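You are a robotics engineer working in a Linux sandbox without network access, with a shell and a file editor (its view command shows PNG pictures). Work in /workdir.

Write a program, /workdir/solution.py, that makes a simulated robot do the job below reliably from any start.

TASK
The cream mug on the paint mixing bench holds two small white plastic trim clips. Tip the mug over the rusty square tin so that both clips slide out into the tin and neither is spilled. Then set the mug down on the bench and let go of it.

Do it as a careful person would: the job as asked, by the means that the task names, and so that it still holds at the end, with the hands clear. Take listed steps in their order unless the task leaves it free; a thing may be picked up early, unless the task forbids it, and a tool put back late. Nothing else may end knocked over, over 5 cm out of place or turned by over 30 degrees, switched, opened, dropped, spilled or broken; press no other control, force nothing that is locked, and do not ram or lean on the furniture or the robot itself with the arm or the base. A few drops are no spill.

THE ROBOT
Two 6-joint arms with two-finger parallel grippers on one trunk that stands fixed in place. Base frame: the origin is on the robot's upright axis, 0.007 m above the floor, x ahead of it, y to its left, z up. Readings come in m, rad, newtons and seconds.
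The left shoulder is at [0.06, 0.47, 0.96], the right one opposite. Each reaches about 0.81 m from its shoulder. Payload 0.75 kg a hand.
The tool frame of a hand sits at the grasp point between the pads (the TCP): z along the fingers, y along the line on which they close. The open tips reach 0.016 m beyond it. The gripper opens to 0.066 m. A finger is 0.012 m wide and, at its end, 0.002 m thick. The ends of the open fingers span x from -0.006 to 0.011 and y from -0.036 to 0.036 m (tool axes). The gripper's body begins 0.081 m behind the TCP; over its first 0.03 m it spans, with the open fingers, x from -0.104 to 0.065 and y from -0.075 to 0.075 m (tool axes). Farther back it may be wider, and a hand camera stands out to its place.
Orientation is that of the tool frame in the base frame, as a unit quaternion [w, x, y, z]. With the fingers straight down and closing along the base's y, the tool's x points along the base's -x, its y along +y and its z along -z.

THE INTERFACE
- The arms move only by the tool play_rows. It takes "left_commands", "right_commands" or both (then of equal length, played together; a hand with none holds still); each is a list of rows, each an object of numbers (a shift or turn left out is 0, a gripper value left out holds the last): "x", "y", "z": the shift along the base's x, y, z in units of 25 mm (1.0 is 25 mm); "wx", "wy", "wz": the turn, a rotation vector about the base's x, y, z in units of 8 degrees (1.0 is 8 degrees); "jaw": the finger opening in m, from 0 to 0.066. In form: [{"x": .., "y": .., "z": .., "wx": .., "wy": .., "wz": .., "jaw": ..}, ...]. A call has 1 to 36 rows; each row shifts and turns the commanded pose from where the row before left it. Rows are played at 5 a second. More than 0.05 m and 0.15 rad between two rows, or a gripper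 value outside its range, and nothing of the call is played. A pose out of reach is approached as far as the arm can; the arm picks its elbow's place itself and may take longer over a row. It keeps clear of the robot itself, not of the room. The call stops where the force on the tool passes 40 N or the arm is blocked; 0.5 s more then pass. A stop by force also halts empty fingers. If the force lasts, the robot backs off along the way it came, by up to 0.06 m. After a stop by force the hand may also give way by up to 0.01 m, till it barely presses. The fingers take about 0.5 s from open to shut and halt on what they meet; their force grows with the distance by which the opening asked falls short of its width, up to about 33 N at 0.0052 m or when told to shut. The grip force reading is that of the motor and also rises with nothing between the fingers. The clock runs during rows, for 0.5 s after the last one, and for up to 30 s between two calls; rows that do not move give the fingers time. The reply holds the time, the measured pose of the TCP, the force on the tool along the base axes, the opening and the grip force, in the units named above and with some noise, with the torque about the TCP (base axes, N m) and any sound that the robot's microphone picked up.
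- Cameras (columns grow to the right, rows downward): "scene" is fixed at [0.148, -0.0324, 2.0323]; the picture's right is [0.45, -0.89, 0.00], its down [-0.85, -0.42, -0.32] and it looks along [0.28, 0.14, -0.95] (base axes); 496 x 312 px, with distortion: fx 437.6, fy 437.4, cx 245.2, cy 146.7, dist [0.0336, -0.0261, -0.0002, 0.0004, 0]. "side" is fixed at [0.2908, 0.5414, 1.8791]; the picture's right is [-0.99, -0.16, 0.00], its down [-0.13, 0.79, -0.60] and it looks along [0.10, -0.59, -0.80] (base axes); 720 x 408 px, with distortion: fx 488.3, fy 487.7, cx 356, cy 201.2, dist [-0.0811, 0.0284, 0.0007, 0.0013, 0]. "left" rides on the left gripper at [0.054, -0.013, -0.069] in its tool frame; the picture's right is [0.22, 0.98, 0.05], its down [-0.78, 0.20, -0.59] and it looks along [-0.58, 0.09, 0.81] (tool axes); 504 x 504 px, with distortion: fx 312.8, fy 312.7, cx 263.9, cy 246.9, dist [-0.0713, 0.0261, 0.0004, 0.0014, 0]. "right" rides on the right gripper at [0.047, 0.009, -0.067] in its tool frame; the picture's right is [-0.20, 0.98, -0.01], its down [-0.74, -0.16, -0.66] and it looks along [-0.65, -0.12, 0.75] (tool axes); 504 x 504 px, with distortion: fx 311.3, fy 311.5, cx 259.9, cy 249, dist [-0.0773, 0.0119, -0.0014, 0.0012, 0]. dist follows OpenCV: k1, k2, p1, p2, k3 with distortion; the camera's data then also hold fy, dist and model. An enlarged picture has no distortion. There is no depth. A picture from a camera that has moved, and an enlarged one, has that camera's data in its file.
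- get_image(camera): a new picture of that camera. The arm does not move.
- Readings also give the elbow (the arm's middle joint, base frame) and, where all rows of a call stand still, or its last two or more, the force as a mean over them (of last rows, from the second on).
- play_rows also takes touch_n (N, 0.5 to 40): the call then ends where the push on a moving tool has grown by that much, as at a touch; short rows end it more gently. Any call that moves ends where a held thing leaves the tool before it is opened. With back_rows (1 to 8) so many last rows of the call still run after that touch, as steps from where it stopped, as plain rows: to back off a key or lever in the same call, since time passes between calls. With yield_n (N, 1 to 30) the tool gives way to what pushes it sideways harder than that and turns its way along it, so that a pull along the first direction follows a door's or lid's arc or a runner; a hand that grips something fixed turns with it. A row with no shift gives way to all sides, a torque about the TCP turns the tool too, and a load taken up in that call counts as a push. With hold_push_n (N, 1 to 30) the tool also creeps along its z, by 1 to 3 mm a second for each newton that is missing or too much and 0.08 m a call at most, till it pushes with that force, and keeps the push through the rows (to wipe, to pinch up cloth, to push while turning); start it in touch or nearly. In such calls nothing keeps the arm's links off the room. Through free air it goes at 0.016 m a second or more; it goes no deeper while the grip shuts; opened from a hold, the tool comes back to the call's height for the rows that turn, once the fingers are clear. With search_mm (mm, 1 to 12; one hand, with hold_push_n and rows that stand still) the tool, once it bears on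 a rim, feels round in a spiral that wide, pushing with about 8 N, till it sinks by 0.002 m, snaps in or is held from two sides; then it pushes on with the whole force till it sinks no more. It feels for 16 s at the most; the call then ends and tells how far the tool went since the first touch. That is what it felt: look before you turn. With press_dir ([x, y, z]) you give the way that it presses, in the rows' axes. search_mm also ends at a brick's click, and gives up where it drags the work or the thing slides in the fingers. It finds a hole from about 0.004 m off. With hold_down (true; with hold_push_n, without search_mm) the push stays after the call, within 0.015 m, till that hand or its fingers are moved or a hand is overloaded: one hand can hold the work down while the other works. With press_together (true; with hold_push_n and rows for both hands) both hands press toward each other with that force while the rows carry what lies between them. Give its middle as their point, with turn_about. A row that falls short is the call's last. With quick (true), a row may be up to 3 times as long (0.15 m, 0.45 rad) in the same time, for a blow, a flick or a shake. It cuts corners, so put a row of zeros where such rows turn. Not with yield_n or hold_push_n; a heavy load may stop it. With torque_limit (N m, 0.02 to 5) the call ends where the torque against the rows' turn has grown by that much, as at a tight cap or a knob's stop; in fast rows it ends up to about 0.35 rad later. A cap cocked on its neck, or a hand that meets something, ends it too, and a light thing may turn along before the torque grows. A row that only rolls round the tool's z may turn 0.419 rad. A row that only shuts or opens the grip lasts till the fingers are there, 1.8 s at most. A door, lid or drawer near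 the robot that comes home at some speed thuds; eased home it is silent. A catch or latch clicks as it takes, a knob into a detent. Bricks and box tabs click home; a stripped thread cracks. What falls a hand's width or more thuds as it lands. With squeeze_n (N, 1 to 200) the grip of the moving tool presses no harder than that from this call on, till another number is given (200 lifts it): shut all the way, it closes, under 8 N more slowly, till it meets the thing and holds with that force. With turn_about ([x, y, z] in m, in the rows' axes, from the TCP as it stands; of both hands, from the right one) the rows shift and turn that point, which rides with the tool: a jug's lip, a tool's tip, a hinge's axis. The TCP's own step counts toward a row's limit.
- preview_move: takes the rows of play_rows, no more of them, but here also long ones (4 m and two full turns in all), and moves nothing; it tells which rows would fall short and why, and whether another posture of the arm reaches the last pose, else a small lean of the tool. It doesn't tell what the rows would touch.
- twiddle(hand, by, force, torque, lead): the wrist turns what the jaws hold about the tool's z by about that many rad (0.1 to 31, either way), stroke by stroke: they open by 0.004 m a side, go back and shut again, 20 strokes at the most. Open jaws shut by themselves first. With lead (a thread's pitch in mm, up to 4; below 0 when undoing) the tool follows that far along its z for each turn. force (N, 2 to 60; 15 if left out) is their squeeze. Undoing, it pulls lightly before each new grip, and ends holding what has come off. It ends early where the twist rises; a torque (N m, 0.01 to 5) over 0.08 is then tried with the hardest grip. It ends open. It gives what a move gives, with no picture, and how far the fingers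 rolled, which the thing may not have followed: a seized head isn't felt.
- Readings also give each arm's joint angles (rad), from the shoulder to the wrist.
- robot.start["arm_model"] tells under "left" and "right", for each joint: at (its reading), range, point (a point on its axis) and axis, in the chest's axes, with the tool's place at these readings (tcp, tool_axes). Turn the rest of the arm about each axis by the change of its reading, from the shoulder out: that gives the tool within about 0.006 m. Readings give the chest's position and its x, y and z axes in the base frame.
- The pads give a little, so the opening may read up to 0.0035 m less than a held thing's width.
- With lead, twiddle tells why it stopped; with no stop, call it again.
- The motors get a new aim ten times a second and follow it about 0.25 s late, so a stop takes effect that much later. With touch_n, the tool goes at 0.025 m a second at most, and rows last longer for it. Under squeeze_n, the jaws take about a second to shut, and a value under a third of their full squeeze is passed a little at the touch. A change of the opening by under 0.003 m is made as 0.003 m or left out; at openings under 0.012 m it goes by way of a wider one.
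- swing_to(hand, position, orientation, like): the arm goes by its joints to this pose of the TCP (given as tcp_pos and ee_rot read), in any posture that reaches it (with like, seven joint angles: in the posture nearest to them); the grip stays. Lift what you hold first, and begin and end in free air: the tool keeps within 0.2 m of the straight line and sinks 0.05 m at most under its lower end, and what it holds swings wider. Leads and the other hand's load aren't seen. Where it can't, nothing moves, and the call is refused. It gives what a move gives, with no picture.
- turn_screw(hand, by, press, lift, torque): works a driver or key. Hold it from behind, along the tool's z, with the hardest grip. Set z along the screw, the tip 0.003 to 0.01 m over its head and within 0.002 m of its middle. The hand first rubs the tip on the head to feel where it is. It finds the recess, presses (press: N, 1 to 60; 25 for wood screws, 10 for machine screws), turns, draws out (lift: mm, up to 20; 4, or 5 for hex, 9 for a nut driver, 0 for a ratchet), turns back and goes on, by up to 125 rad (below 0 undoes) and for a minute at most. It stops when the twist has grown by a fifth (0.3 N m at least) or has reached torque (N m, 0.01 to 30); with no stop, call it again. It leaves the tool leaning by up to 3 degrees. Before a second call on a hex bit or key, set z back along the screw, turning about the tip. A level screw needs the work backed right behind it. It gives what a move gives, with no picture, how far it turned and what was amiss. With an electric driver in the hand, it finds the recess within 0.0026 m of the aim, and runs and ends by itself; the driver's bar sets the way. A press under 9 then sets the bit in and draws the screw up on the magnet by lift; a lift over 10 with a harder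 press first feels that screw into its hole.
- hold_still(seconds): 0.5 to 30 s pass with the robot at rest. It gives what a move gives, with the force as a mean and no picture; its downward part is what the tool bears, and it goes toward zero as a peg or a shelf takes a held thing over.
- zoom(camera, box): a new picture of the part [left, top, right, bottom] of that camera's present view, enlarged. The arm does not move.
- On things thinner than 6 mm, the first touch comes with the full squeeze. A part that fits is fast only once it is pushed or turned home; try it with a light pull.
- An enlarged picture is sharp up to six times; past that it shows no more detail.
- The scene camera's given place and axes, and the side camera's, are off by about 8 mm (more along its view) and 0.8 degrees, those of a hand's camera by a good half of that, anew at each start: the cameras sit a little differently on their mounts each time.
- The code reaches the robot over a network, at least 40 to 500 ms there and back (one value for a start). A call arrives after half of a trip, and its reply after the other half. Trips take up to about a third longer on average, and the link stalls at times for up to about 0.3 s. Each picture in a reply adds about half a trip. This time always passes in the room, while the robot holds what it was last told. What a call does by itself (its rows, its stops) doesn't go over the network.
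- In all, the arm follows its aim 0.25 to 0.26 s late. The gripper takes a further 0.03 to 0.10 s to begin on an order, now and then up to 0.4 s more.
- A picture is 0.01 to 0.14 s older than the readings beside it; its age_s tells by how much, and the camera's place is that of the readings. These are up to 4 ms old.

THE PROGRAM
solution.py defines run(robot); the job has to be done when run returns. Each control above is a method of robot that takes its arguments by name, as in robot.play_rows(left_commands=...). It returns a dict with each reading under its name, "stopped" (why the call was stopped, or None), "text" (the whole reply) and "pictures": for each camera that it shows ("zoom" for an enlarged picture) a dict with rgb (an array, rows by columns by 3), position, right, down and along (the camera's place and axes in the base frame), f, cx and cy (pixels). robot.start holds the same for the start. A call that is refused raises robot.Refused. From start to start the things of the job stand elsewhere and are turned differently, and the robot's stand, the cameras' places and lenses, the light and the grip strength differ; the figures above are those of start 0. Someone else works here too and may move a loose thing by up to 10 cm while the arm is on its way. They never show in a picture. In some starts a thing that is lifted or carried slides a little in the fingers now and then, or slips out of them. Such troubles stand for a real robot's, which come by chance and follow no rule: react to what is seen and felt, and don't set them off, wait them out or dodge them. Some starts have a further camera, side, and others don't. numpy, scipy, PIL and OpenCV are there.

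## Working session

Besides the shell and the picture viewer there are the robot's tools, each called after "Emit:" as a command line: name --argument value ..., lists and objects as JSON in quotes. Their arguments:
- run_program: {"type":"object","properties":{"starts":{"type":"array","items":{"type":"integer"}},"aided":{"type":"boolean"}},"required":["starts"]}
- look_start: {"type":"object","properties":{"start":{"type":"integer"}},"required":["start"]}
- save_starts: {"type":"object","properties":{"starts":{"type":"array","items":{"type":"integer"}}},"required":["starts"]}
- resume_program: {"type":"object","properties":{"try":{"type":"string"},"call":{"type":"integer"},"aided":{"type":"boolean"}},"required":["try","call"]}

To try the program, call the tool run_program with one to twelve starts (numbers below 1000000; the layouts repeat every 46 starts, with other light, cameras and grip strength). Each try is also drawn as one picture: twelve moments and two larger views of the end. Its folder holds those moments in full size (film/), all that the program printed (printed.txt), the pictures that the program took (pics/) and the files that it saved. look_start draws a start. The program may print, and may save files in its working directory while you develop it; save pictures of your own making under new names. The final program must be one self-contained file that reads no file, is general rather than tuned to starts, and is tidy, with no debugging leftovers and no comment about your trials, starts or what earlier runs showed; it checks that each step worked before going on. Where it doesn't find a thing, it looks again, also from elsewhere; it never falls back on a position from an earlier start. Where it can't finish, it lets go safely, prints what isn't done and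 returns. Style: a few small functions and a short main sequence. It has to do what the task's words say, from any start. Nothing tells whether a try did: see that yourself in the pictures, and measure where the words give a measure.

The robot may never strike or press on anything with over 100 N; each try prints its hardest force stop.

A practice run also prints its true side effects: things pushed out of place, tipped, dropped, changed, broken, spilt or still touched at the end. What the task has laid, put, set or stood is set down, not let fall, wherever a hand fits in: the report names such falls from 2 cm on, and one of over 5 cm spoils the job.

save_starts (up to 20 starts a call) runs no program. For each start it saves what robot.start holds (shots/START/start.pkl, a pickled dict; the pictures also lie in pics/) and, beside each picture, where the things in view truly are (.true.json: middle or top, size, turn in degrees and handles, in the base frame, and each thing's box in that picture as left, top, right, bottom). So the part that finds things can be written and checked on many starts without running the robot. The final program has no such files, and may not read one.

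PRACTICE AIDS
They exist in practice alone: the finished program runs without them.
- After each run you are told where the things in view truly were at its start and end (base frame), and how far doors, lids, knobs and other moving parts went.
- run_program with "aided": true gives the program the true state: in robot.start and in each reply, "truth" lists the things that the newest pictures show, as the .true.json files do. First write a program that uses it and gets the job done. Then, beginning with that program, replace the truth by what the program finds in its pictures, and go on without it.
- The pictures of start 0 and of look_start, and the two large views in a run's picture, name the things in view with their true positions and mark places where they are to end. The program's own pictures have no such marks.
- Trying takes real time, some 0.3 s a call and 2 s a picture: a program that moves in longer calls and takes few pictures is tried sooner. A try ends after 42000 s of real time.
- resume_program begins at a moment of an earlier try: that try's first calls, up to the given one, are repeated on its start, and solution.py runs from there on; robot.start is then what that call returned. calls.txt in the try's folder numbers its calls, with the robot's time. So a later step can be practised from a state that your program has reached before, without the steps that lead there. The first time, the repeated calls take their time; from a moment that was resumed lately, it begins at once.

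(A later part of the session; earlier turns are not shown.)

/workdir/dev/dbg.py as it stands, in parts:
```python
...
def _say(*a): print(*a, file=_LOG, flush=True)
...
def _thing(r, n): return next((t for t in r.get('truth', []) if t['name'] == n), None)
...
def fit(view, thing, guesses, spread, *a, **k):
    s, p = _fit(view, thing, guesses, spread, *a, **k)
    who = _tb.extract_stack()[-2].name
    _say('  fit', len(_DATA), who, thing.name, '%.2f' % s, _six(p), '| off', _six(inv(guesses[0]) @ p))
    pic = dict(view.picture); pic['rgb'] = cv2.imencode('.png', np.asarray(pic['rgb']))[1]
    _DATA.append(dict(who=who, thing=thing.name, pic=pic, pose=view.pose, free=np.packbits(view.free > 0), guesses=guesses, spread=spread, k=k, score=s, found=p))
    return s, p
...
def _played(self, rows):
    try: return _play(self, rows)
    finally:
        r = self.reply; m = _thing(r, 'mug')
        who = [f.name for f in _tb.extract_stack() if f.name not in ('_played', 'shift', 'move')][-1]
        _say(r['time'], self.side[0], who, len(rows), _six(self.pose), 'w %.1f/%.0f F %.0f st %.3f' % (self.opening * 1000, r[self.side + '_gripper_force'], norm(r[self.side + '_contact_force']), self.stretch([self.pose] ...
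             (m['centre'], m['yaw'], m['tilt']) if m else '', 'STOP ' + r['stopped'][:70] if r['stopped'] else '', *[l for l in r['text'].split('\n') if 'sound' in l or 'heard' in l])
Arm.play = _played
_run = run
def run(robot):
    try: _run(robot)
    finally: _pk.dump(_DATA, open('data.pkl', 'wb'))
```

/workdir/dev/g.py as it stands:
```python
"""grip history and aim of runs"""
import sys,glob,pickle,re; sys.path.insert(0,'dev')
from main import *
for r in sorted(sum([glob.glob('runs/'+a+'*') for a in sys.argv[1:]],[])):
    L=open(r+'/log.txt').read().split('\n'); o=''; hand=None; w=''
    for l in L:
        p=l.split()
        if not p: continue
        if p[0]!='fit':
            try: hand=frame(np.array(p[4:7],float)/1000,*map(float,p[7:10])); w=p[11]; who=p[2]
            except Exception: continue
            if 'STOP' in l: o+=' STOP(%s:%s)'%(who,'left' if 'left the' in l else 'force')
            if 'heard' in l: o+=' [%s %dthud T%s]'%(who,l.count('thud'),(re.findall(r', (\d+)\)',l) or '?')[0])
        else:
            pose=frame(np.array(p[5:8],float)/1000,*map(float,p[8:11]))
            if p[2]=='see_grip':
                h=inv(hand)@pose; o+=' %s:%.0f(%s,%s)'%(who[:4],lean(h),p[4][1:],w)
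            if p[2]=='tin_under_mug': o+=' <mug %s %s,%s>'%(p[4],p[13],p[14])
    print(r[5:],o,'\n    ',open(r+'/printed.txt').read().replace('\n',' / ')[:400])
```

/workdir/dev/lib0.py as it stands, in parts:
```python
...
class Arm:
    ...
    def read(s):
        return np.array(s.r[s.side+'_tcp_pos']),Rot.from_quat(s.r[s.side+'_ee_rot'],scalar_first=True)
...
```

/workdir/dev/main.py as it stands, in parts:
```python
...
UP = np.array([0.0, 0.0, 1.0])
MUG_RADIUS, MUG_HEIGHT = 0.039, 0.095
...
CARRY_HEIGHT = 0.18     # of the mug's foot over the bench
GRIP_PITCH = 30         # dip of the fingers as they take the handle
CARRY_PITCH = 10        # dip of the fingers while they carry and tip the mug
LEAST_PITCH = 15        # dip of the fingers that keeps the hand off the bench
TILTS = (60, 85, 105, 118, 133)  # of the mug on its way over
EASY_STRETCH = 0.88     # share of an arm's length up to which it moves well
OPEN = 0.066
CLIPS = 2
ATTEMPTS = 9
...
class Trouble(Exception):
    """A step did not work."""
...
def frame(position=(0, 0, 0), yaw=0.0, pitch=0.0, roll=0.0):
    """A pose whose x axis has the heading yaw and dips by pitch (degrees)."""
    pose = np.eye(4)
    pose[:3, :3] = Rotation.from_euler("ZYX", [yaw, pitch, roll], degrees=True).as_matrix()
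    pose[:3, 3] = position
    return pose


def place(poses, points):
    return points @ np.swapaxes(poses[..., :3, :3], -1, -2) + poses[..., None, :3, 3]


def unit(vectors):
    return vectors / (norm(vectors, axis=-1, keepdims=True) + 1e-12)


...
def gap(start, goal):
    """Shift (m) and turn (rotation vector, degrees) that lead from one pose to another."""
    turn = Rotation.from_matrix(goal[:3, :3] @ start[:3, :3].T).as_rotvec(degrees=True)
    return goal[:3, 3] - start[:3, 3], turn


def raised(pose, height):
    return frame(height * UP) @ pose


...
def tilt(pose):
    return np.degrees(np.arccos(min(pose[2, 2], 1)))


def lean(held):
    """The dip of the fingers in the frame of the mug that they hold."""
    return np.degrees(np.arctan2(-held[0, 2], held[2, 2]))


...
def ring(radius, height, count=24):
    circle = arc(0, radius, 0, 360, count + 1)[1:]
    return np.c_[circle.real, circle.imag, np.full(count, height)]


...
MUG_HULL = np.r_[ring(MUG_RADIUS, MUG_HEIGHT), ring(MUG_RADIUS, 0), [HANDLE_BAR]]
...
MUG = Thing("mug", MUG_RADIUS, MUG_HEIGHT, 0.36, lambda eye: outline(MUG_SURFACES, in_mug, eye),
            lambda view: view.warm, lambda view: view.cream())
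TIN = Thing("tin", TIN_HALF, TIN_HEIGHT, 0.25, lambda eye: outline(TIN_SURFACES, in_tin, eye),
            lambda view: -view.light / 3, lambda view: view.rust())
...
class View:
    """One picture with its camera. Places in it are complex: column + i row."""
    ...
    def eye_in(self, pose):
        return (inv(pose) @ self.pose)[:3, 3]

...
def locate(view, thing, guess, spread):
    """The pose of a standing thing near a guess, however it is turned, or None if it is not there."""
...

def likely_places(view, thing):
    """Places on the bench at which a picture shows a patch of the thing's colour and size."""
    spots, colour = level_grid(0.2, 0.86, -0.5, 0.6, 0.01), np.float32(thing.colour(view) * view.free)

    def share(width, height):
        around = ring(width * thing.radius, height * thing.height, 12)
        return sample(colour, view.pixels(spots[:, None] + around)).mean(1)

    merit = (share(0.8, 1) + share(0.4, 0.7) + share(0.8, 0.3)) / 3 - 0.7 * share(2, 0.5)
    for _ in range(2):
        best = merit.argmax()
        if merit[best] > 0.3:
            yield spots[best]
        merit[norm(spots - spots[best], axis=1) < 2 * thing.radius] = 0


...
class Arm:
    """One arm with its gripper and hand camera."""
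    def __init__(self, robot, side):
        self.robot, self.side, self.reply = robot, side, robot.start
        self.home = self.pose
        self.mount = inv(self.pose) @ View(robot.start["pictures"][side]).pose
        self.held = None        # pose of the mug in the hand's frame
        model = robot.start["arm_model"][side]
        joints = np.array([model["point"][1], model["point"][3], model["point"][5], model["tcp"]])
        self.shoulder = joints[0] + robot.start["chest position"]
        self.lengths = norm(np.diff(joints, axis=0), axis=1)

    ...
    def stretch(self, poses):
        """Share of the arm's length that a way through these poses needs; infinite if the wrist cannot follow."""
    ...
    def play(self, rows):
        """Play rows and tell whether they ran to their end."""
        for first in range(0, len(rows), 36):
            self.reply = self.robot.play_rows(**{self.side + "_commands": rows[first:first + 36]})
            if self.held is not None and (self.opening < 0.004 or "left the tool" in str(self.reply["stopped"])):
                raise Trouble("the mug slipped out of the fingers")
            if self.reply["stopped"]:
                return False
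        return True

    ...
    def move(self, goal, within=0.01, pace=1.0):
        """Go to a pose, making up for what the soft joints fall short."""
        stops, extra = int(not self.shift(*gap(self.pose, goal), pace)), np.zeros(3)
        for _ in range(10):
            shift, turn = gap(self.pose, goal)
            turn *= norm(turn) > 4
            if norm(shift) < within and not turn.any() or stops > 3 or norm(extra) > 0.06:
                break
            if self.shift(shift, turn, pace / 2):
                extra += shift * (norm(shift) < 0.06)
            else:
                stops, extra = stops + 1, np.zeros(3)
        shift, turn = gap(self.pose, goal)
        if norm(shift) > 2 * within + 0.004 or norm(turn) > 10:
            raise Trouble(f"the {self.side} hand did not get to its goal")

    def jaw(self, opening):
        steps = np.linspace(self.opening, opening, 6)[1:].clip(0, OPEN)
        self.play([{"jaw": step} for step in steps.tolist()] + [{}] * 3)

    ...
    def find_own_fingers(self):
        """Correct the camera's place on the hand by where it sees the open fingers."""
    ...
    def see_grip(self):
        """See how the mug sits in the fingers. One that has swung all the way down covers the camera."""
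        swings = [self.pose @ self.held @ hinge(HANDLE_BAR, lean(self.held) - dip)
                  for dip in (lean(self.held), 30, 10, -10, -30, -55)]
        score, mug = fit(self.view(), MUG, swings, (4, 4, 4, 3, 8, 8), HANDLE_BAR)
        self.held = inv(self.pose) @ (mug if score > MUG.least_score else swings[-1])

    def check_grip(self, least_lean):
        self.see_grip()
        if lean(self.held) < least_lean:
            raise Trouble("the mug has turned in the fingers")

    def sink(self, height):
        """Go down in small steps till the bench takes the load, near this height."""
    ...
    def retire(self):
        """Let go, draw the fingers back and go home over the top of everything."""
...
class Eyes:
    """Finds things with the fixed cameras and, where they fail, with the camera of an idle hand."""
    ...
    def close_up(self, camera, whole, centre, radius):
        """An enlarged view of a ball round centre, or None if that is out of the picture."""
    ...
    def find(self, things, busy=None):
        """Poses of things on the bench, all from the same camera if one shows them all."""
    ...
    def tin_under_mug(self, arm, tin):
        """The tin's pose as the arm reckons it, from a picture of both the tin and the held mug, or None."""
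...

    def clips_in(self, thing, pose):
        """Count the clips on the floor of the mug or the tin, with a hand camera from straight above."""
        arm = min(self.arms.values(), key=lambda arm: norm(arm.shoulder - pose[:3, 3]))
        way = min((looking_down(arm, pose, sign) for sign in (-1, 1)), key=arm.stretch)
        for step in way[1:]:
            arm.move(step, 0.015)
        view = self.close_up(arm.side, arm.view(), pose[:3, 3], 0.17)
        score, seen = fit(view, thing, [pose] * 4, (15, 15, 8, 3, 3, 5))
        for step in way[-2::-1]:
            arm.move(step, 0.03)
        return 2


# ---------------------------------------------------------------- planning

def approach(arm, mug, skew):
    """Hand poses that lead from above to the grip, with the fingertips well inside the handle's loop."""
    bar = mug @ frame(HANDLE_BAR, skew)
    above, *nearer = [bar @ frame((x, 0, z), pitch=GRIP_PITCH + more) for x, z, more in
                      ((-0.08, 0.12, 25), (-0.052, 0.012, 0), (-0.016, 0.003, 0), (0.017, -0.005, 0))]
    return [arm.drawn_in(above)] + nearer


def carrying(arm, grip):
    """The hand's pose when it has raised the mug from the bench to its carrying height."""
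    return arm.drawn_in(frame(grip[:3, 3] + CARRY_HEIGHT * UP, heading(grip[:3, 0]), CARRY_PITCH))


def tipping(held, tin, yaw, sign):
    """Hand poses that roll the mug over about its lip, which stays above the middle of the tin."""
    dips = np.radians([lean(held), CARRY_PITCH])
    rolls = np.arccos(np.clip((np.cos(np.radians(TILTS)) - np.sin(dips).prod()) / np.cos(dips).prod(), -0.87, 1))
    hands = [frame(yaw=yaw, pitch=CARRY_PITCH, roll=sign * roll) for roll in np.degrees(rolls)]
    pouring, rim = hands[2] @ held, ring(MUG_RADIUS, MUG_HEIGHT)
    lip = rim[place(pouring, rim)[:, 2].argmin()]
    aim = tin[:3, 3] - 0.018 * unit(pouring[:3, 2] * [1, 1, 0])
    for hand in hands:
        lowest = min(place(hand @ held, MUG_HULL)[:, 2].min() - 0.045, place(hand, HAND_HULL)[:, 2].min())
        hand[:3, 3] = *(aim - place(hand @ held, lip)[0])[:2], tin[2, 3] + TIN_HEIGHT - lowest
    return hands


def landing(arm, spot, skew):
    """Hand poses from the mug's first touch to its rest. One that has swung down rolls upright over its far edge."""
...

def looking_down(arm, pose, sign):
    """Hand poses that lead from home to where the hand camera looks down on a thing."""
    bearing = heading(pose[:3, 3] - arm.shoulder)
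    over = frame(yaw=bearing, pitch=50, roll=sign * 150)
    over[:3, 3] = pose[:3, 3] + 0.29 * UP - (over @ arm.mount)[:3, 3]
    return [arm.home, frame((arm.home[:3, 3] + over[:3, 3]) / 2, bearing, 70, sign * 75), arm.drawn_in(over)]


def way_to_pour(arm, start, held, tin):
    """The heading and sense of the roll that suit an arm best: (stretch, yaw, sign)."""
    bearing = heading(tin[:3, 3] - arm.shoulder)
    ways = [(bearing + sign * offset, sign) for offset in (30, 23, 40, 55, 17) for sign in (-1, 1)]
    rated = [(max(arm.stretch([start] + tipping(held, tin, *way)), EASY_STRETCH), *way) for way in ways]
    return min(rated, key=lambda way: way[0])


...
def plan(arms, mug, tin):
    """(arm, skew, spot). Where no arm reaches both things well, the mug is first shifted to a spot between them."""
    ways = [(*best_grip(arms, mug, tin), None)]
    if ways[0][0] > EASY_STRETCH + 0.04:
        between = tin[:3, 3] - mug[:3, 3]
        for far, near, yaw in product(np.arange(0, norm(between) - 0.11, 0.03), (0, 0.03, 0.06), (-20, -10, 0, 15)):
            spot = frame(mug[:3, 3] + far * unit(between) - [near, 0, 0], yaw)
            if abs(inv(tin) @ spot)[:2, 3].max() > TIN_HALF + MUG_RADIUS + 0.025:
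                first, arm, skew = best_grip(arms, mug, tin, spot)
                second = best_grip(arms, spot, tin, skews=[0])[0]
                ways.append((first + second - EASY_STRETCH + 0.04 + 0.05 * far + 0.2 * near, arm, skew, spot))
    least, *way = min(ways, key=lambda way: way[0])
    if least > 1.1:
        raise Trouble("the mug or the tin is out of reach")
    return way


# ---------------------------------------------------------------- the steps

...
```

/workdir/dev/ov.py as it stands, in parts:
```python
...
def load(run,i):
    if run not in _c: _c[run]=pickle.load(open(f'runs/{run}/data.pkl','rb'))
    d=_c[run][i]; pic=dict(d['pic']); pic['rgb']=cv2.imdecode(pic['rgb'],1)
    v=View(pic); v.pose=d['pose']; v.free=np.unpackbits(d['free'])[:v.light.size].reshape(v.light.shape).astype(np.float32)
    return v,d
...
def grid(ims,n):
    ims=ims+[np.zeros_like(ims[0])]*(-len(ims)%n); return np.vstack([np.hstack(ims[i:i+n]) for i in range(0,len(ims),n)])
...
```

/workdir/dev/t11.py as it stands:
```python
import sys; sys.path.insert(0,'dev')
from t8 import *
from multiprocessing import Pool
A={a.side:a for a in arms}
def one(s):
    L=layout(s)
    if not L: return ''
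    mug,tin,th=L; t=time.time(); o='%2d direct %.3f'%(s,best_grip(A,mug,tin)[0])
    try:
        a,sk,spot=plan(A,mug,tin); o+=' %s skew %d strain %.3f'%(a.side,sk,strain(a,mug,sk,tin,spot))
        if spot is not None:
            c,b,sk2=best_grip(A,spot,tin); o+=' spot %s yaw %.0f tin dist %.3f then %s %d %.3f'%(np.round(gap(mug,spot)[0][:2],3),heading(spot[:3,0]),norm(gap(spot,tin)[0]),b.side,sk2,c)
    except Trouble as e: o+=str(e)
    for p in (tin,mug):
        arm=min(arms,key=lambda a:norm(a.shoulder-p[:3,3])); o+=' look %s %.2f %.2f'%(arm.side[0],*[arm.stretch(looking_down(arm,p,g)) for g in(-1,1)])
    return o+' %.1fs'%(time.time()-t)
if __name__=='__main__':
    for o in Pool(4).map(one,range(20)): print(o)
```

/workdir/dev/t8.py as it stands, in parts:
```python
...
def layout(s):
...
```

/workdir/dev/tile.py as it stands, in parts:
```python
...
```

```bash
cd /workdir; for s in 14 17 18; do echo == $s; cat runs/014_start$s/res.txt; done; tail -22 runs/014_start14/log.txt | cut -c1-170; python3 dev/tile.py view/a.png 4 400 400 runs/014_start1[78]/side_*.png
```

```text
== 14
S60 D12 at -64.5 9.6 51.1 59.9 22.0 -0.1 F33
    shut 0.40 w9.4 -61 11 56 59 22 6 seen T14 Y0 true T0 Y-10
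    up 0.42 w6.8 -70 14 58 87 1 -3 seen T8 Y-25 true T17 Y-30
    roll 0.31 w6.6 -71 19 58 83 -6 0 seen T71 Y-28 true T84 Y-71
    back 0.44 w6.4 -70 13 57 88 -2 -5 seen T13 Y-24 true T16 Y-27
    down 0.47 w6.4 -70 14 57 88 -1 -4 seen T15 Y-3 true T14 Y-8 
    released [0.47, -0.137, 0.926] 155.0 0 -> [0.468, -0.136, 0.926] 166.0 0
== 17
S60 D12 at -64.7 5.5 53.2 64.8 20.0 -3.1 F20
    shut 0.34 w10.6 -66 4 49 64 9 -9 seen T8 Y4 true T0 Y2
    up 0.33 w6.7 -72 4 55 80 -3 -11 seen T16 Y-5 true T29 Y-12
    roll 0.33 w6.6 -71 5 53 81 -11 -18 seen T81 Y-1 true T85 Y-31
    back 0.41 w6.4 -72 -1 49 87 -10 -18 seen T19 Y-9 true T20 Y-12
    down 0.32 w6.2 -72 1 47 86 -12 -20 seen T27 Y7 true T22 Y3
    down 0.37 w6.4 -74 0 48 90 -11 -23 seen T26 Y3 true T14 Y-2 
    released [0.496, -0.128, 0.922] 174.0 0 -> [0.494, -0.129, 0.922] -177.0 0
S45 D12 at -62.4 7.9 52.8 44.8 21.1 -0.9 F26
    shut 0.45 w9.8 -63 6 52 48 20 -1 seen T3 Y2 true T0 Y1
    up 0.33 w9.1 -47 18 41 50 -27 -31 seen T47 Y12 true T59 Y15
    roll 0.20 w9.1 -39 24 39 57 -32 -34 seen T85 Y85 true T77 Y93
    back 0.27 w9.1 -51 14 34 58 -25 -37 seen T37 Y-3 true T62 Y1 TROUBLE the right hand did not get to its goal z=44 roll=-35.1 
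    released [0.486, -0.088, 0.927] -179.0 89 -> [0.485, -0.088, 0.927] -180.0 89
tipped
== 18
S60 D12 at -64.5 7.4 51.8 60.9 22.0 -0.6 F19
    shut 0.32 w9.7 -62 9 49 61 20 -4 seen T4 Y3 true T1 Y4
    up 0.37 w7.0 -68 15 58 82 1 -4 seen T8 Y-8 true T13 Y-12
    roll 0.34 w6.9 -67 16 60 86 -3 -4 seen T72 Y-25 true T72 Y-30
    back 0.35 w6.7 -68 14 59 85 -3 -4 seen T13 Y-8 true T14 Y-10
    down 0.27 w6.9 -67 9 41 56 8 -13 seen T9 Y31 true T19 Y3 
    released [0.506, -0.174, 0.927] 161.0 1 -> [0.504, -0.176, 0.926] 168.0 0
35.4 r run 11 406.9 -111.8 1092.6 65.0 10.1 -1.5 w 6.4/24 F 17 st 0.595 ([0.454, -0.156, 1.084], 153.0, 16) 
  fit 10 chk mug 0.44 458.4 -161.5 1035.2 -23.9 3.4 -12.0 | off -6.2 5.0 -5.5 -4.8 4.8 4.5
38.7 r run 8 389.6 -118.0 970.5 84.9 14.5 -4.6 w 6.6/23 F 13 st 0.587 ([0.451, -0.147, 0.97], 172.0, 16) 
40.0 r run 2 398.9 -113.7 956.0 85.1 14.6 -4.6 w 6.4/23 F 12 st 0.601 ([0.46, -0.143, 0.956], 172.0, 16) 
41.0 r sink 1 398.6 -113.1 953.6 85.3 14.7 -4.7 w 6.6/23 F 8 st 0.602 ([0.46, -0.142, 0.953], 172.0, 16) 
41.9 r sink 1 399.3 -112.8 950.3 85.3 14.6 -4.8 w 6.6/24 F 5 st 0.602 ([0.461, -0.142, 0.95], 172.0, 16) 
42.9 r sink 1 399.5 -112.6 946.9 85.3 14.6 -4.8 w 6.6/24 F 7 st 0.602 ([0.461, -0.142, 0.946], 172.0, 16) 
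43.8 r sink 1 399.6 -112.5 942.7 85.3 14.6 -4.8 w 6.6/23 F 6 st 0.602 ([0.461, -0.142, 0.942], 172.0, 16) 
44.7 r sink 1 400.4 -112.3 939.6 85.1 14.5 -5.1 w 6.6/23 F 3 st 0.602 ([0.462, -0.142, 0.939], 172.0, 16) 
45.7 r sink 1 400.7 -112.2 936.6 85.2 14.4 -5.2 w 6.6/23 F 4 st 0.602 ([0.463, -0.142, 0.937], 172.0, 16) 
46.6 r sink 1 401.0 -111.9 933.8 85.1 14.1 -5.6 w 6.6/23 F 6 st 0.602 ([0.463, -0.142, 0.934], 172.0, 16) 
47.6 r sink 1 400.9 -111.5 932.5 85.1 13.8 -6.4 w 6.6/23 F 6 st 0.602 ([0.463, -0.141, 0.934], 172.0, 15) 
48.5 r sink 1 400.8 -111.2 931.8 85.2 13.5 -6.9 w 6.4/24 F 9 st 0.602 ([0.464, -0.141, 0.934], 172.0, 14) 
  fit 11 chk mug 0.47 471.5 -142.3 883.8 -2.5 -2.9 -14.8 | off 0.1 -0.4 1.4 -0.2 -1.2 0.8
51.8 r jaw 8 400.1 -111.4 926.9 85.3 13.9 -6.1 w 25.6/0 F 5 st 0.601 ([0.47, -0.137, 0.926], 155.0, 0) 
53.7 r run 6 396.7 -167.6 929.3 85.5 14.7 -4.6 w 25.6/0 F 15 st 0.561 ([0.468, -0.136, 0.926], 166.0, 0) 
56.5 r jaw 8 396.0 -168.2 929.9 85.6 14.5 -4.4 w 65.6/0 F 12 st 0.560 ([0.468, -0.136, 0.926], 166.0, 0) 
59.8 r run 17 382.0 -160.8 951.7 47.3 20.0 -1.6 w 65.6/0 F 14 st inf ([0.468, -0.136, 0.926], 166.0, 0) 
62.5 r run 10 380.7 -164.2 953.0 45.0 21.5 1.3 w 65.6/0 F 11 st inf ([0.468, -0.136, 0.926], 166.0, 0) 
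64.9 r run 8 383.8 -168.2 953.6 44.4 22.1 1.6 w 65.6/0 F 11 st inf ([0.468, -0.136, 0.926], 166.0, 0) 
65.8 r run 8 384.6 -169.3 953.4 44.3 22.1 1.4 w 65.6/0 F 11 st inf ([0.468, -0.136, 0.926], 166.0, 0) 
67.0 r run 8 385.7 -170.1 954.0 44.1 22.2 1.7 w 65.6/0 F 11 st inf ([0.468, -0.136, 0.926], 166.0, 0) 
```

View /workdir/view/a.png

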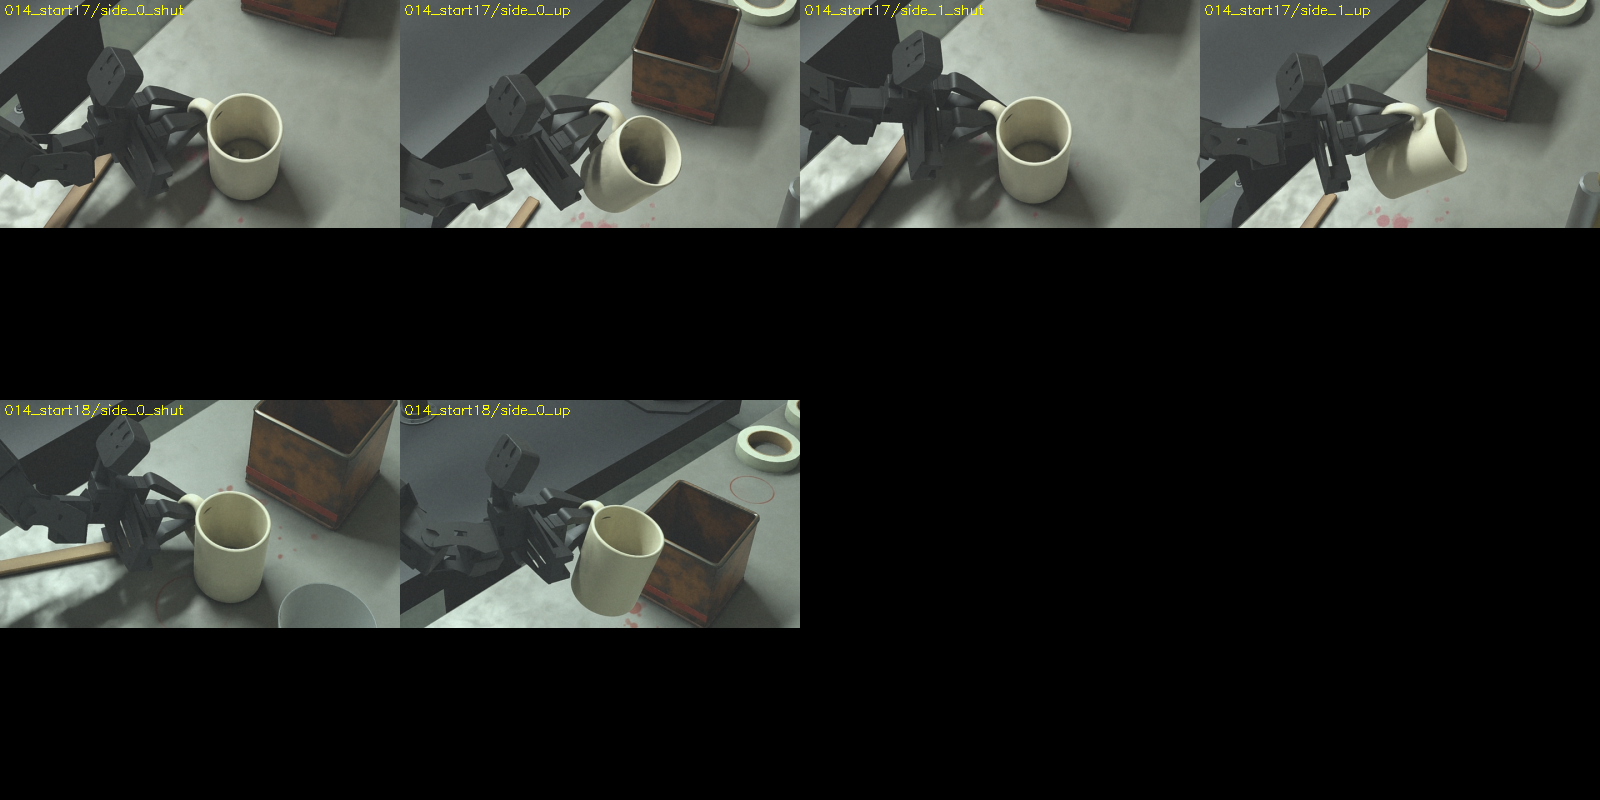

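```bash
cd /workdir && python3 dev/ov.py view/a.png 5 013_start0:29,30 013_start1:29,30 013_start13:29,30 013_start14:34,35 013_start6:47,48 013_start0:20 013_start1:19 013_start13:20 013_start14:24,25
```

```text
(no output)
```

View /workdir/view/a.png

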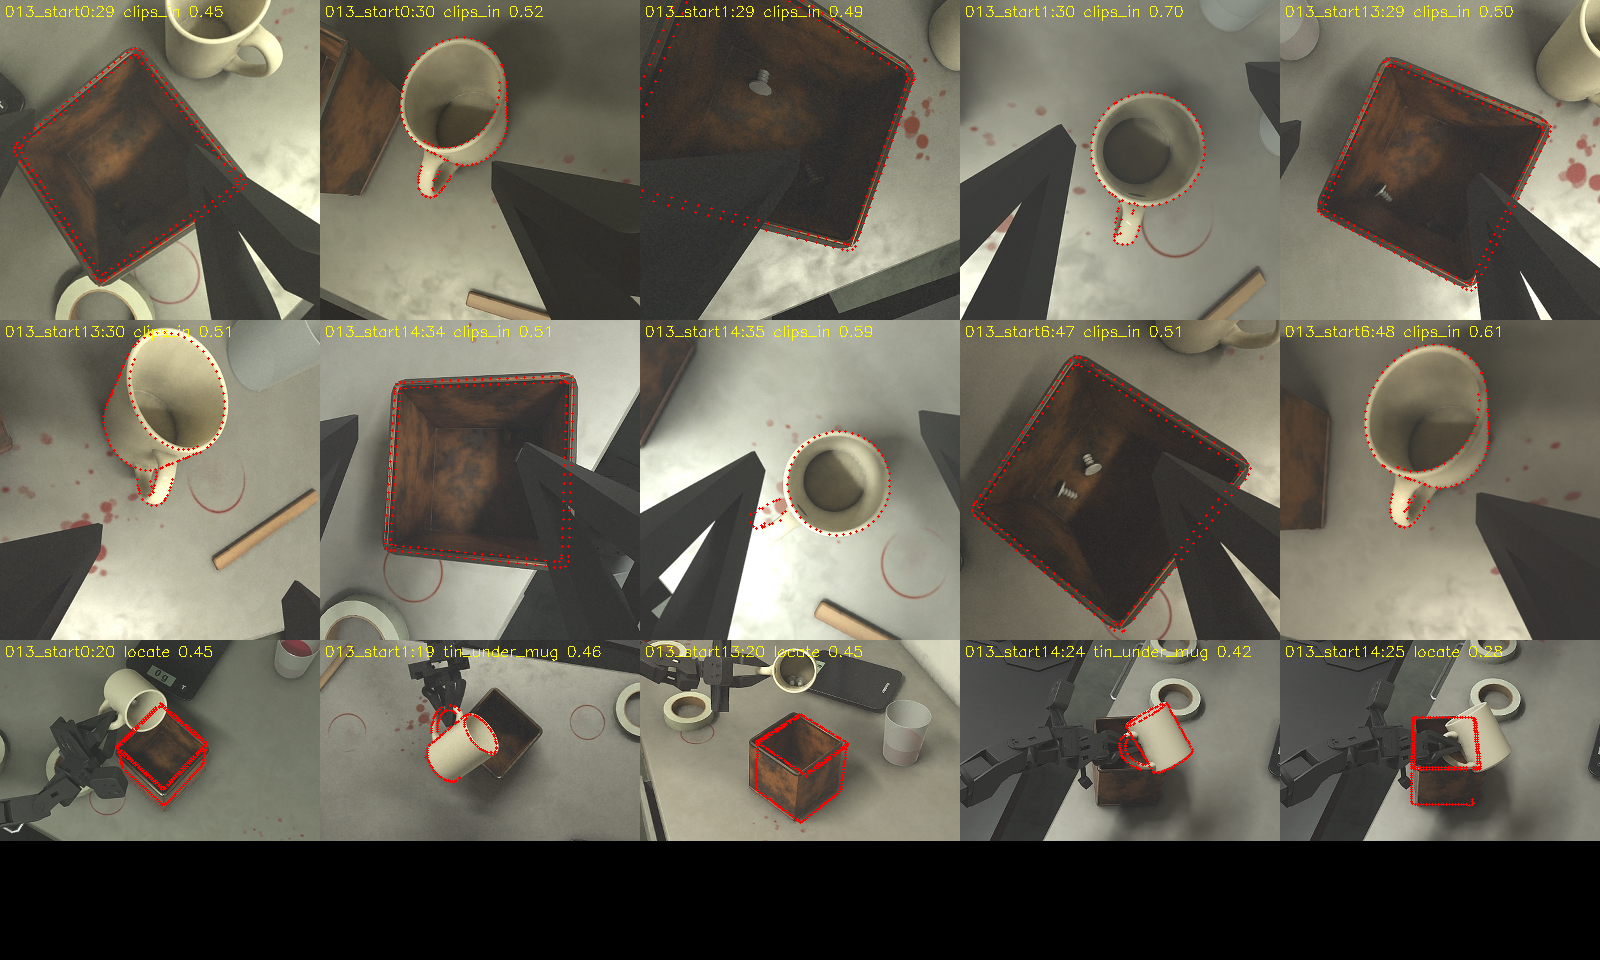

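```bash
cd /workdir && cat > dev/v1.py <<'E'
import sys; sys.path.insert(0,'dev')
from ov import *
ims=[]
for run,i in (('013_start0',29),('013_start1',29),('013_start13',29),('013_start14',34),('013_start6',47),('013_start13',20)):
    v,d=load(run,i); im=v.picture['rgb'][...,::-1].astype(np.float32)
    im=np.clip(255*(cv2.GaussianBlur(im,(0,0),1.0)/(110 if i>20 else 255))**0.8,0,255).astype(np.uint8)
    t=np.zeros((504,504,3),np.uint8); c=im[:504,:504]; t[:c.shape[0],:c.shape[1]]=c; ims.append(t)
cv2.imwrite('view/b.png',grid(ims,3))
E
python3 dev/v1.py; ls dev | tr '\n' ' '; diff dev/main.py dev/main_v3.py && echo same
```

```text
c1.py cam.py dbg.py exp1.py exp2.py exp3.py exp4.py exp5.py exp6.py f1.py f2.py fits.pkl g.py lib0.py main.py main_v1.py main_v2.py main_v3.py mont.py ov.py rect.py show.py summ.py t1.py t10.py t11.py t2.py t3.py t4.py t5.py t6.py t7.py t8.py t9.py tile.py v1.py vis.py same
```

View /workdir/view/b.png

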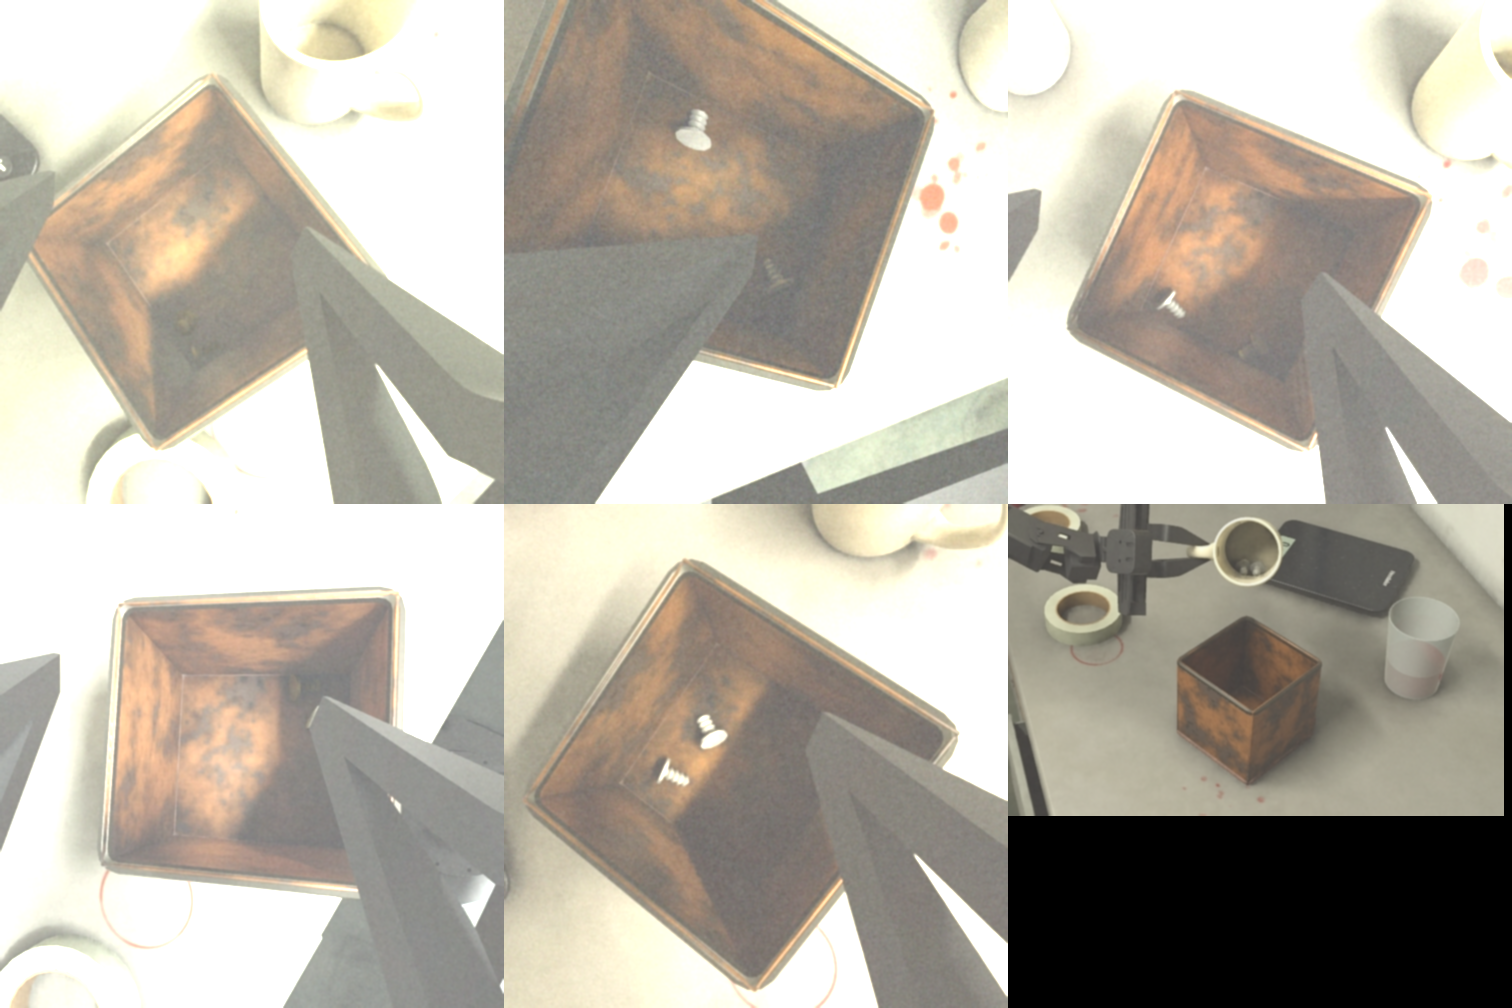

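```bash
cd /workdir && python3 - <<'E'
s=open('dev/main.py').read()
def sub(a,b):
    global s
    assert s.count(a)==1,(s.count(a),a)
    s=s.replace(a,b)
def cut(a,b,new):
    global s
    i=s.index(a); j=s.index(b,i) if b else len(s)
    s=s[:i]+new+s[j:]
sub('TILTS = (60, 85, 105, 118, 133)  # of the mug on its way over\n','TIPPING = ((60, 10), (85, 10), (106, 10), (122, 7), (139, 0))  # tilt of the mug and dip of the fingers\n')
sub("dip of the fingers while they carry and tip the mug","dip of the fingers while they carry the mug")
sub("""        self.held = None        # pose of the mug in the hand's frame
""","""        self.held = None        # pose of the mug in the hand's frame
        self.thuds = 0
""")
sub("""            if self.held is not None and (self.opening < 0.004 or "left the tool" in str(self.reply["stopped"])):
""","""            self.thuds += self.reply["text"].count("thud")
            if self.held is not None and (self.opening < 0.004 or "left the tool" in str(self.reply["stopped"])):
                self.held = None
""")
cut('    def clips_in','# ---------------------------------------------------------------- planning','''    def clip_in_mug(self, arm):
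        """Turn the held mug's mouth to a fixed camera and tell whether a clip lies in it; None if unseen."""
        start = arm.pose
        for camera in self.fixed:
            whole, mug = View(self.robot.start["pictures"][camera]), start @ arm.held
            x, y, z = unit(whole.eye_in(mug))
            facing = mug @ frame(pitch=np.degrees(np.arctan2(x, z)), roll=-np.degrees(np.arcsin(y))) @ inv(arm.held)
            facing[:3, 3] = start[:3, 3]
            if facing[2, 0] > 0.3 or arm.stretch([start, facing]) > 0.95:
                continue
            arm.move(facing, 0.02)
            mug = arm.pose @ arm.held
            view = self.close_up(camera, whole, place(mug, 0.05 * UP)[0], 0.1)
            score, mug = fit(view, MUG, [mug] * 4, (14, 14, 5, 3, 3, 3)) if view else (0, None)
            if score > MUG.least_score:
                return brightest_speck(view, mug) > 9
        return None


''')
sub('''def likely_places(''','''def brightest_speck(view, mug):
    """By how much the lightest spot of a clip's size on the mug's floor stands out."""
    return 0


def likely_places(''')
cut('    dips = np.radians([lean','    pouring, rim =','''    (tilts, dips), slant = np.radians(TIPPING).T, np.radians(lean(held))
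    rolls = np.arccos(np.clip((np.cos(tilts) - np.sin(dips) * np.sin(slant)) / np.cos(dips) / np.cos(slant), -0.87, 1))
    hands = [frame(yaw=yaw, pitch=dip, roll=sign * roll) for dip, roll in np.degrees([dips, rolls]).T]
''')
cut('def looking_down','def way_to_pour','')
cut('# ---------------------------------------------------------------- the steps',None,'''# ---------------------------------------------------------------- the job

class Job:
    """The steps of the job, with what is known of the things so far."""

    def __init__(self, robot):
        self.arms = {side: Arm(robot, side) for side in ("right", "left")}
        self.eyes = Eyes(robot, self.arms)
        self.mug = self.tin = self.spot = self.arm = self.skew = None
        self.emptied = False

    def look(self):
        self.mug, self.tin = self.eyes.find([MUG, TIN])

    def take(self):
        """Close in on the handle, looking again after each step, and grip it."""
        arm, mug = self.arm, self.mug
        arm.move(arm.home, 0.03)
        for step, (within, slack) in enumerate(((0.01, 20), (0.005, 12), (0.003, 7), (0.002, 5))):
            for look in range(3):
                arm.move(approach(arm, mug, self.skew)[step], within, 0.6 if step else 1)
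                if step < 2 and look == 0:
                    arm.find_own_fingers()
                before, mug = mug, locate(arm.view(), MUG, mug, (slack, slack, 0.7 * slack, 2.5, 2.5, 5))
                if mug is None or not near(before, mug, 0.003 * slack, 15):
                    raise Trouble("the mug is not where it was")
                if near(arm.pose, approach(arm, mug, self.skew)[step], 0.003 if step == 3 else 6 * within, 8):
                    break
        self.tin, self.spot = frame(gap(self.mug, mug)[0]) @ [self.tin, self.spot]
        arm.held = inv(arm.pose) @ mug
        arm.jaw(0)
        arm.check_grip(GRIP_PITCH - 15)
        arm.move(raised(arm.pose, 0.028), pace=0.5)
        arm.check_grip(GRIP_PITCH - 15)

    def aim(self):
        """Bring the mug over the tin, still short of spilling. Returns the poses that tip it."""
        arm, start = self.arm, self.arm.pose
        for _ in range(3):
            stretch, *way = way_to_pour(arm, start, arm.held, self.tin)
            if stretch > 0.97:
                raise Trouble("the tin is out of this arm's reach")
            for _ in range(3):
                arm.move(tipping(arm.held, self.tin, *way)[0])
                arm.check_grip(-20)
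                expected, seen = self.tin, self.eyes.tin_under_mug(arm, self.tin)
                if seen is None or not near(expected, seen, 0.05):
                    break
                self.tin = seen
                if near(expected, seen, 0.02):
                    return tipping(arm.held, seen, *way)[1:]
            arm.move(start)
            seen, = self.eyes.find([TIN], arm)
            self.tin = raised(seen, self.tin[2, 3] - seen[2, 3])
        raise Trouble("no camera shows the tin under the mug")

    def pour(self):
        """Tip the mug slowly over the tin, again if need be, till it is empty."""
        arm, top = self.arm, carrying(self.arm, self.arm.pose)
        arm.move(top, pace=0.6)
        arm.check_grip(0)
        arm.thuds = 0
        for _ in range(3):
            poses = self.aim()
            for pose in poses:
                arm.move(pose, 0.008, 0.7)
            arm.play([{}] * 6)
            arm.move(raised(poses[0], 0.02), 0.02)
            arm.move(top, 0.02)
            arm.see_grip()
            clip_left = self.eyes.clip_in_mug(arm)
            self.emptied = arm.thuds >= CLIPS if clip_left is None else not clip_left
            if self.emptied:
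                return
        raise Trouble("a clip stays in the mug")

    def set_down(self):
        """Lower the mug till it stands upright on its spot, or beside that if the tin has come too close."""
        arm, away = self.arm, gap(self.tin, self.spot)[0] * [1, 1, 0]
        spot = frame(unit(away) * max(0.13 - norm(away), 0)) @ self.spot
        if arm.pose[2, 3] > spot[2, 3] + CARRY_HEIGHT:
            arm.move(carrying(arm, landing(arm, spot, self.skew)[0]), 0.02)
        for _ in range(3):
            poses = landing(arm, spot, self.skew)
            arm.move(raised(poses[0], 0.025), 0.006, 0.7)
            arm.sink(poses[0][2, 3])
            for before, after in zip(poses, poses[1:]):
                arm.shift(*gap(before, after), pace=0.4)
            arm.see_grip()
            mug = inv(spot) @ arm.pose @ arm.held
            if tilt(mug) < 15 and place(mug, MUG_HULL)[:, 2].min() < 0.013:
                return
        raise Trouble("the mug does not stand upright")

    def handle_mug(self):
        """Take the mug, pour or only shift it, and whatever happens set it down and let go."""
        self.arm, self.skew, stopover = plan(self.arms, self.mug, self.tin)
        self.spot = self.mug if stopover is None else stopover
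        try:
            self.take()
            if stopover is None:
                self.pour()
        finally:
            try:
                if self.arm.held is not None:
                    self.set_down()
            finally:
                self.arm.retire()


def run(robot):
    job = Job(robot)
    for _ in range(ATTEMPTS):
        try:
            job.look()
            if job.emptied:
                print("The mug has been emptied over the tin and stands on the bench.")
                return
            job.handle_mug()
        except (Trouble, robot.Refused) as trouble:
            print("Trouble:", trouble)
            if "no camera shows the mug" in str(trouble):
                break
    print("Not done:", "the mug is not seen standing on the bench." if job.emptied else "the clips are not in the tin.")
''')
sub('''def raised(pose''','''def near(one, other, metres, degrees=360):
    shift, turn = gap(one, other)
    return norm(shift) < metres and norm(turn) < degrees


def raised(pose''')
sub('''        shift, turn = gap(self.pose, goal)
        if norm(shift) > 2 * within + 0.004 or norm(turn) > 10:
''','''        if not near(self.pose, goal, 2 * within + 0.004, 10):
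''')
s=s.replace('for far, near, yaw in','for far, back, yaw in').replace('- [near, 0, 0]','- [back, 0, 0]').replace('0.2 * near,','0.2 * back,')
open('dev/main.py','w').write(s)

d=open('dev/dbg.py').read()
d=d.replace("Arm.play = _played\n","""Arm.play = _played
_move = Arm.move
def _moved(self, *a, **k):
    _move(self, *a, **k)
    m, t = _thing(self.reply, 'mug'), _thing(self.reply, 'rusty brush tin')
    if self.held is not None and m and t and m['tilt'] > 95:
        mug = self.pose @ self.held; rim = place(mug, ring(MUG_RADIUS, MUG_HEIGHT))
        lip = rim[rim[:, 2].argmin()] + m['centre'] - place(mug, np.array([-0.019, 0, 0.0475]))[0] - t['centre'] - 0.0625 * UP
        u = unit(mug[:3, 2] * [1, 1, 0]); _say('  LIP T%d %.0f,%.0f,%.0f' % (m['tilt'], lip @ u * 1000, lip @ np.cross(UP, u) * 1000, lip[2] * 1000))
Arm.move = _moved
_aim = Job.aim
def _aimed(self):
    if _BEFORE: self.eyes.clip_in_mug(self.arm)
    return _aim(self)
Job.aim = _aimed; _BEFORE = True
""").replace("('_played', 'shift', 'move')","('_played', 'shift', 'move', '_moved')")
open('dev/dbg.py','w').write(d)
g=open('dev/g.py').read()
g=g.replace("        if p[0]!='fit':","        if p[0]=='LIP': o+=' {%s %s}'%(p[1],p[2]); continue\n        if p[0]!='fit':").replace("o+=' %s:%.0f(%s,%s)'%(who[:4],lean(h),p[4][1:],w)","o+=' %s:%.0f'%(who[:3],lean(h))+('(%s,%s)'%(p[4][1:],w) if float(p[4])<.5 or float(w.split('/')[0])>9.3 or who=='jaw' else '')").replace("[%s %dthud T%s]'%(who,l.count('thud'),(re.findall(r', (\\d+)\\)',l) or '?')[0])","%s'%('!'*l.count('thud'))").replace("<mug %s %s,%s>'%(p[4],p[13],p[14])","<%s>'%p[4][1:]\n            if p[2]=='clip_in_mug': o+=' in%s#%s'%(p[4][1:],p[1])")
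open('dev/g.py','w').write(g)
E
cat dev/main.py dev/dbg.py > solution.py && python3 -c "import runpy,os;os.chdir('/tmp');runpy.run_path('/workdir/solution.py')" && sed -i '/for p in (tin,mug)/,+1d' dev/t11.py && OMP_NUM_THREADS=1 python3 dev/t11.py | cut -c1-140
```

```text
 0 direct 0.880 left skew 0 strain 0.880 0.4s
 1 direct 0.884 right skew -5 strain 0.884 0.1s
 2 direct 0.880 left skew 0 strain 0.880 0.4s
 3 direct 0.882 right skew 0 strain 0.882 0.2s

 5 direct 0.880 right skew 0 strain 0.880 0.5s
 6 direct 0.963 right skew 5 strain 0.884 spot [-0.02   0.118] yaw 0 tin dist 0.164 then left 0 0.880 5.2s
 7 direct 0.880 right skew 0 strain 0.880 0.2s
 8 direct 0.985 right skew 0 strain 0.880 spot [-0.056  0.06 ] yaw -10 tin dist 0.191 then left 0 0.880 3.3s
 9 direct 0.880 right skew 0 strain 0.880 0.5s
10 direct 0.880 right skew 0 strain 0.880 0.4s
11 direct 0.880 right skew 0 strain 0.880 0.4s
12 direct 0.977 right skew 0 strain 0.880 spot [0.007 0.029] yaw -20 tin dist 0.274 then left 0 0.882 5.1s
13 direct 0.906 left skew -10 strain 0.906 0.3s
14 direct 0.880 right skew 0 strain 0.880 0.3s
15 direct 1.063 right skew 5 strain 0.929 spot [-0.098  0.176] yaw 0 tin dist 0.158 then left 0 0.880 4.9s
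16 direct 0.922 right skew 10 strain 0.922 1.3s
17 direct 0.880 right skew 0 strain 0.880 0.3s
18 direct 0.880 right skew 0 strain 0.880 0.2s
19 direct 0.885 left skew 5 strain 0.885 0.4s
```

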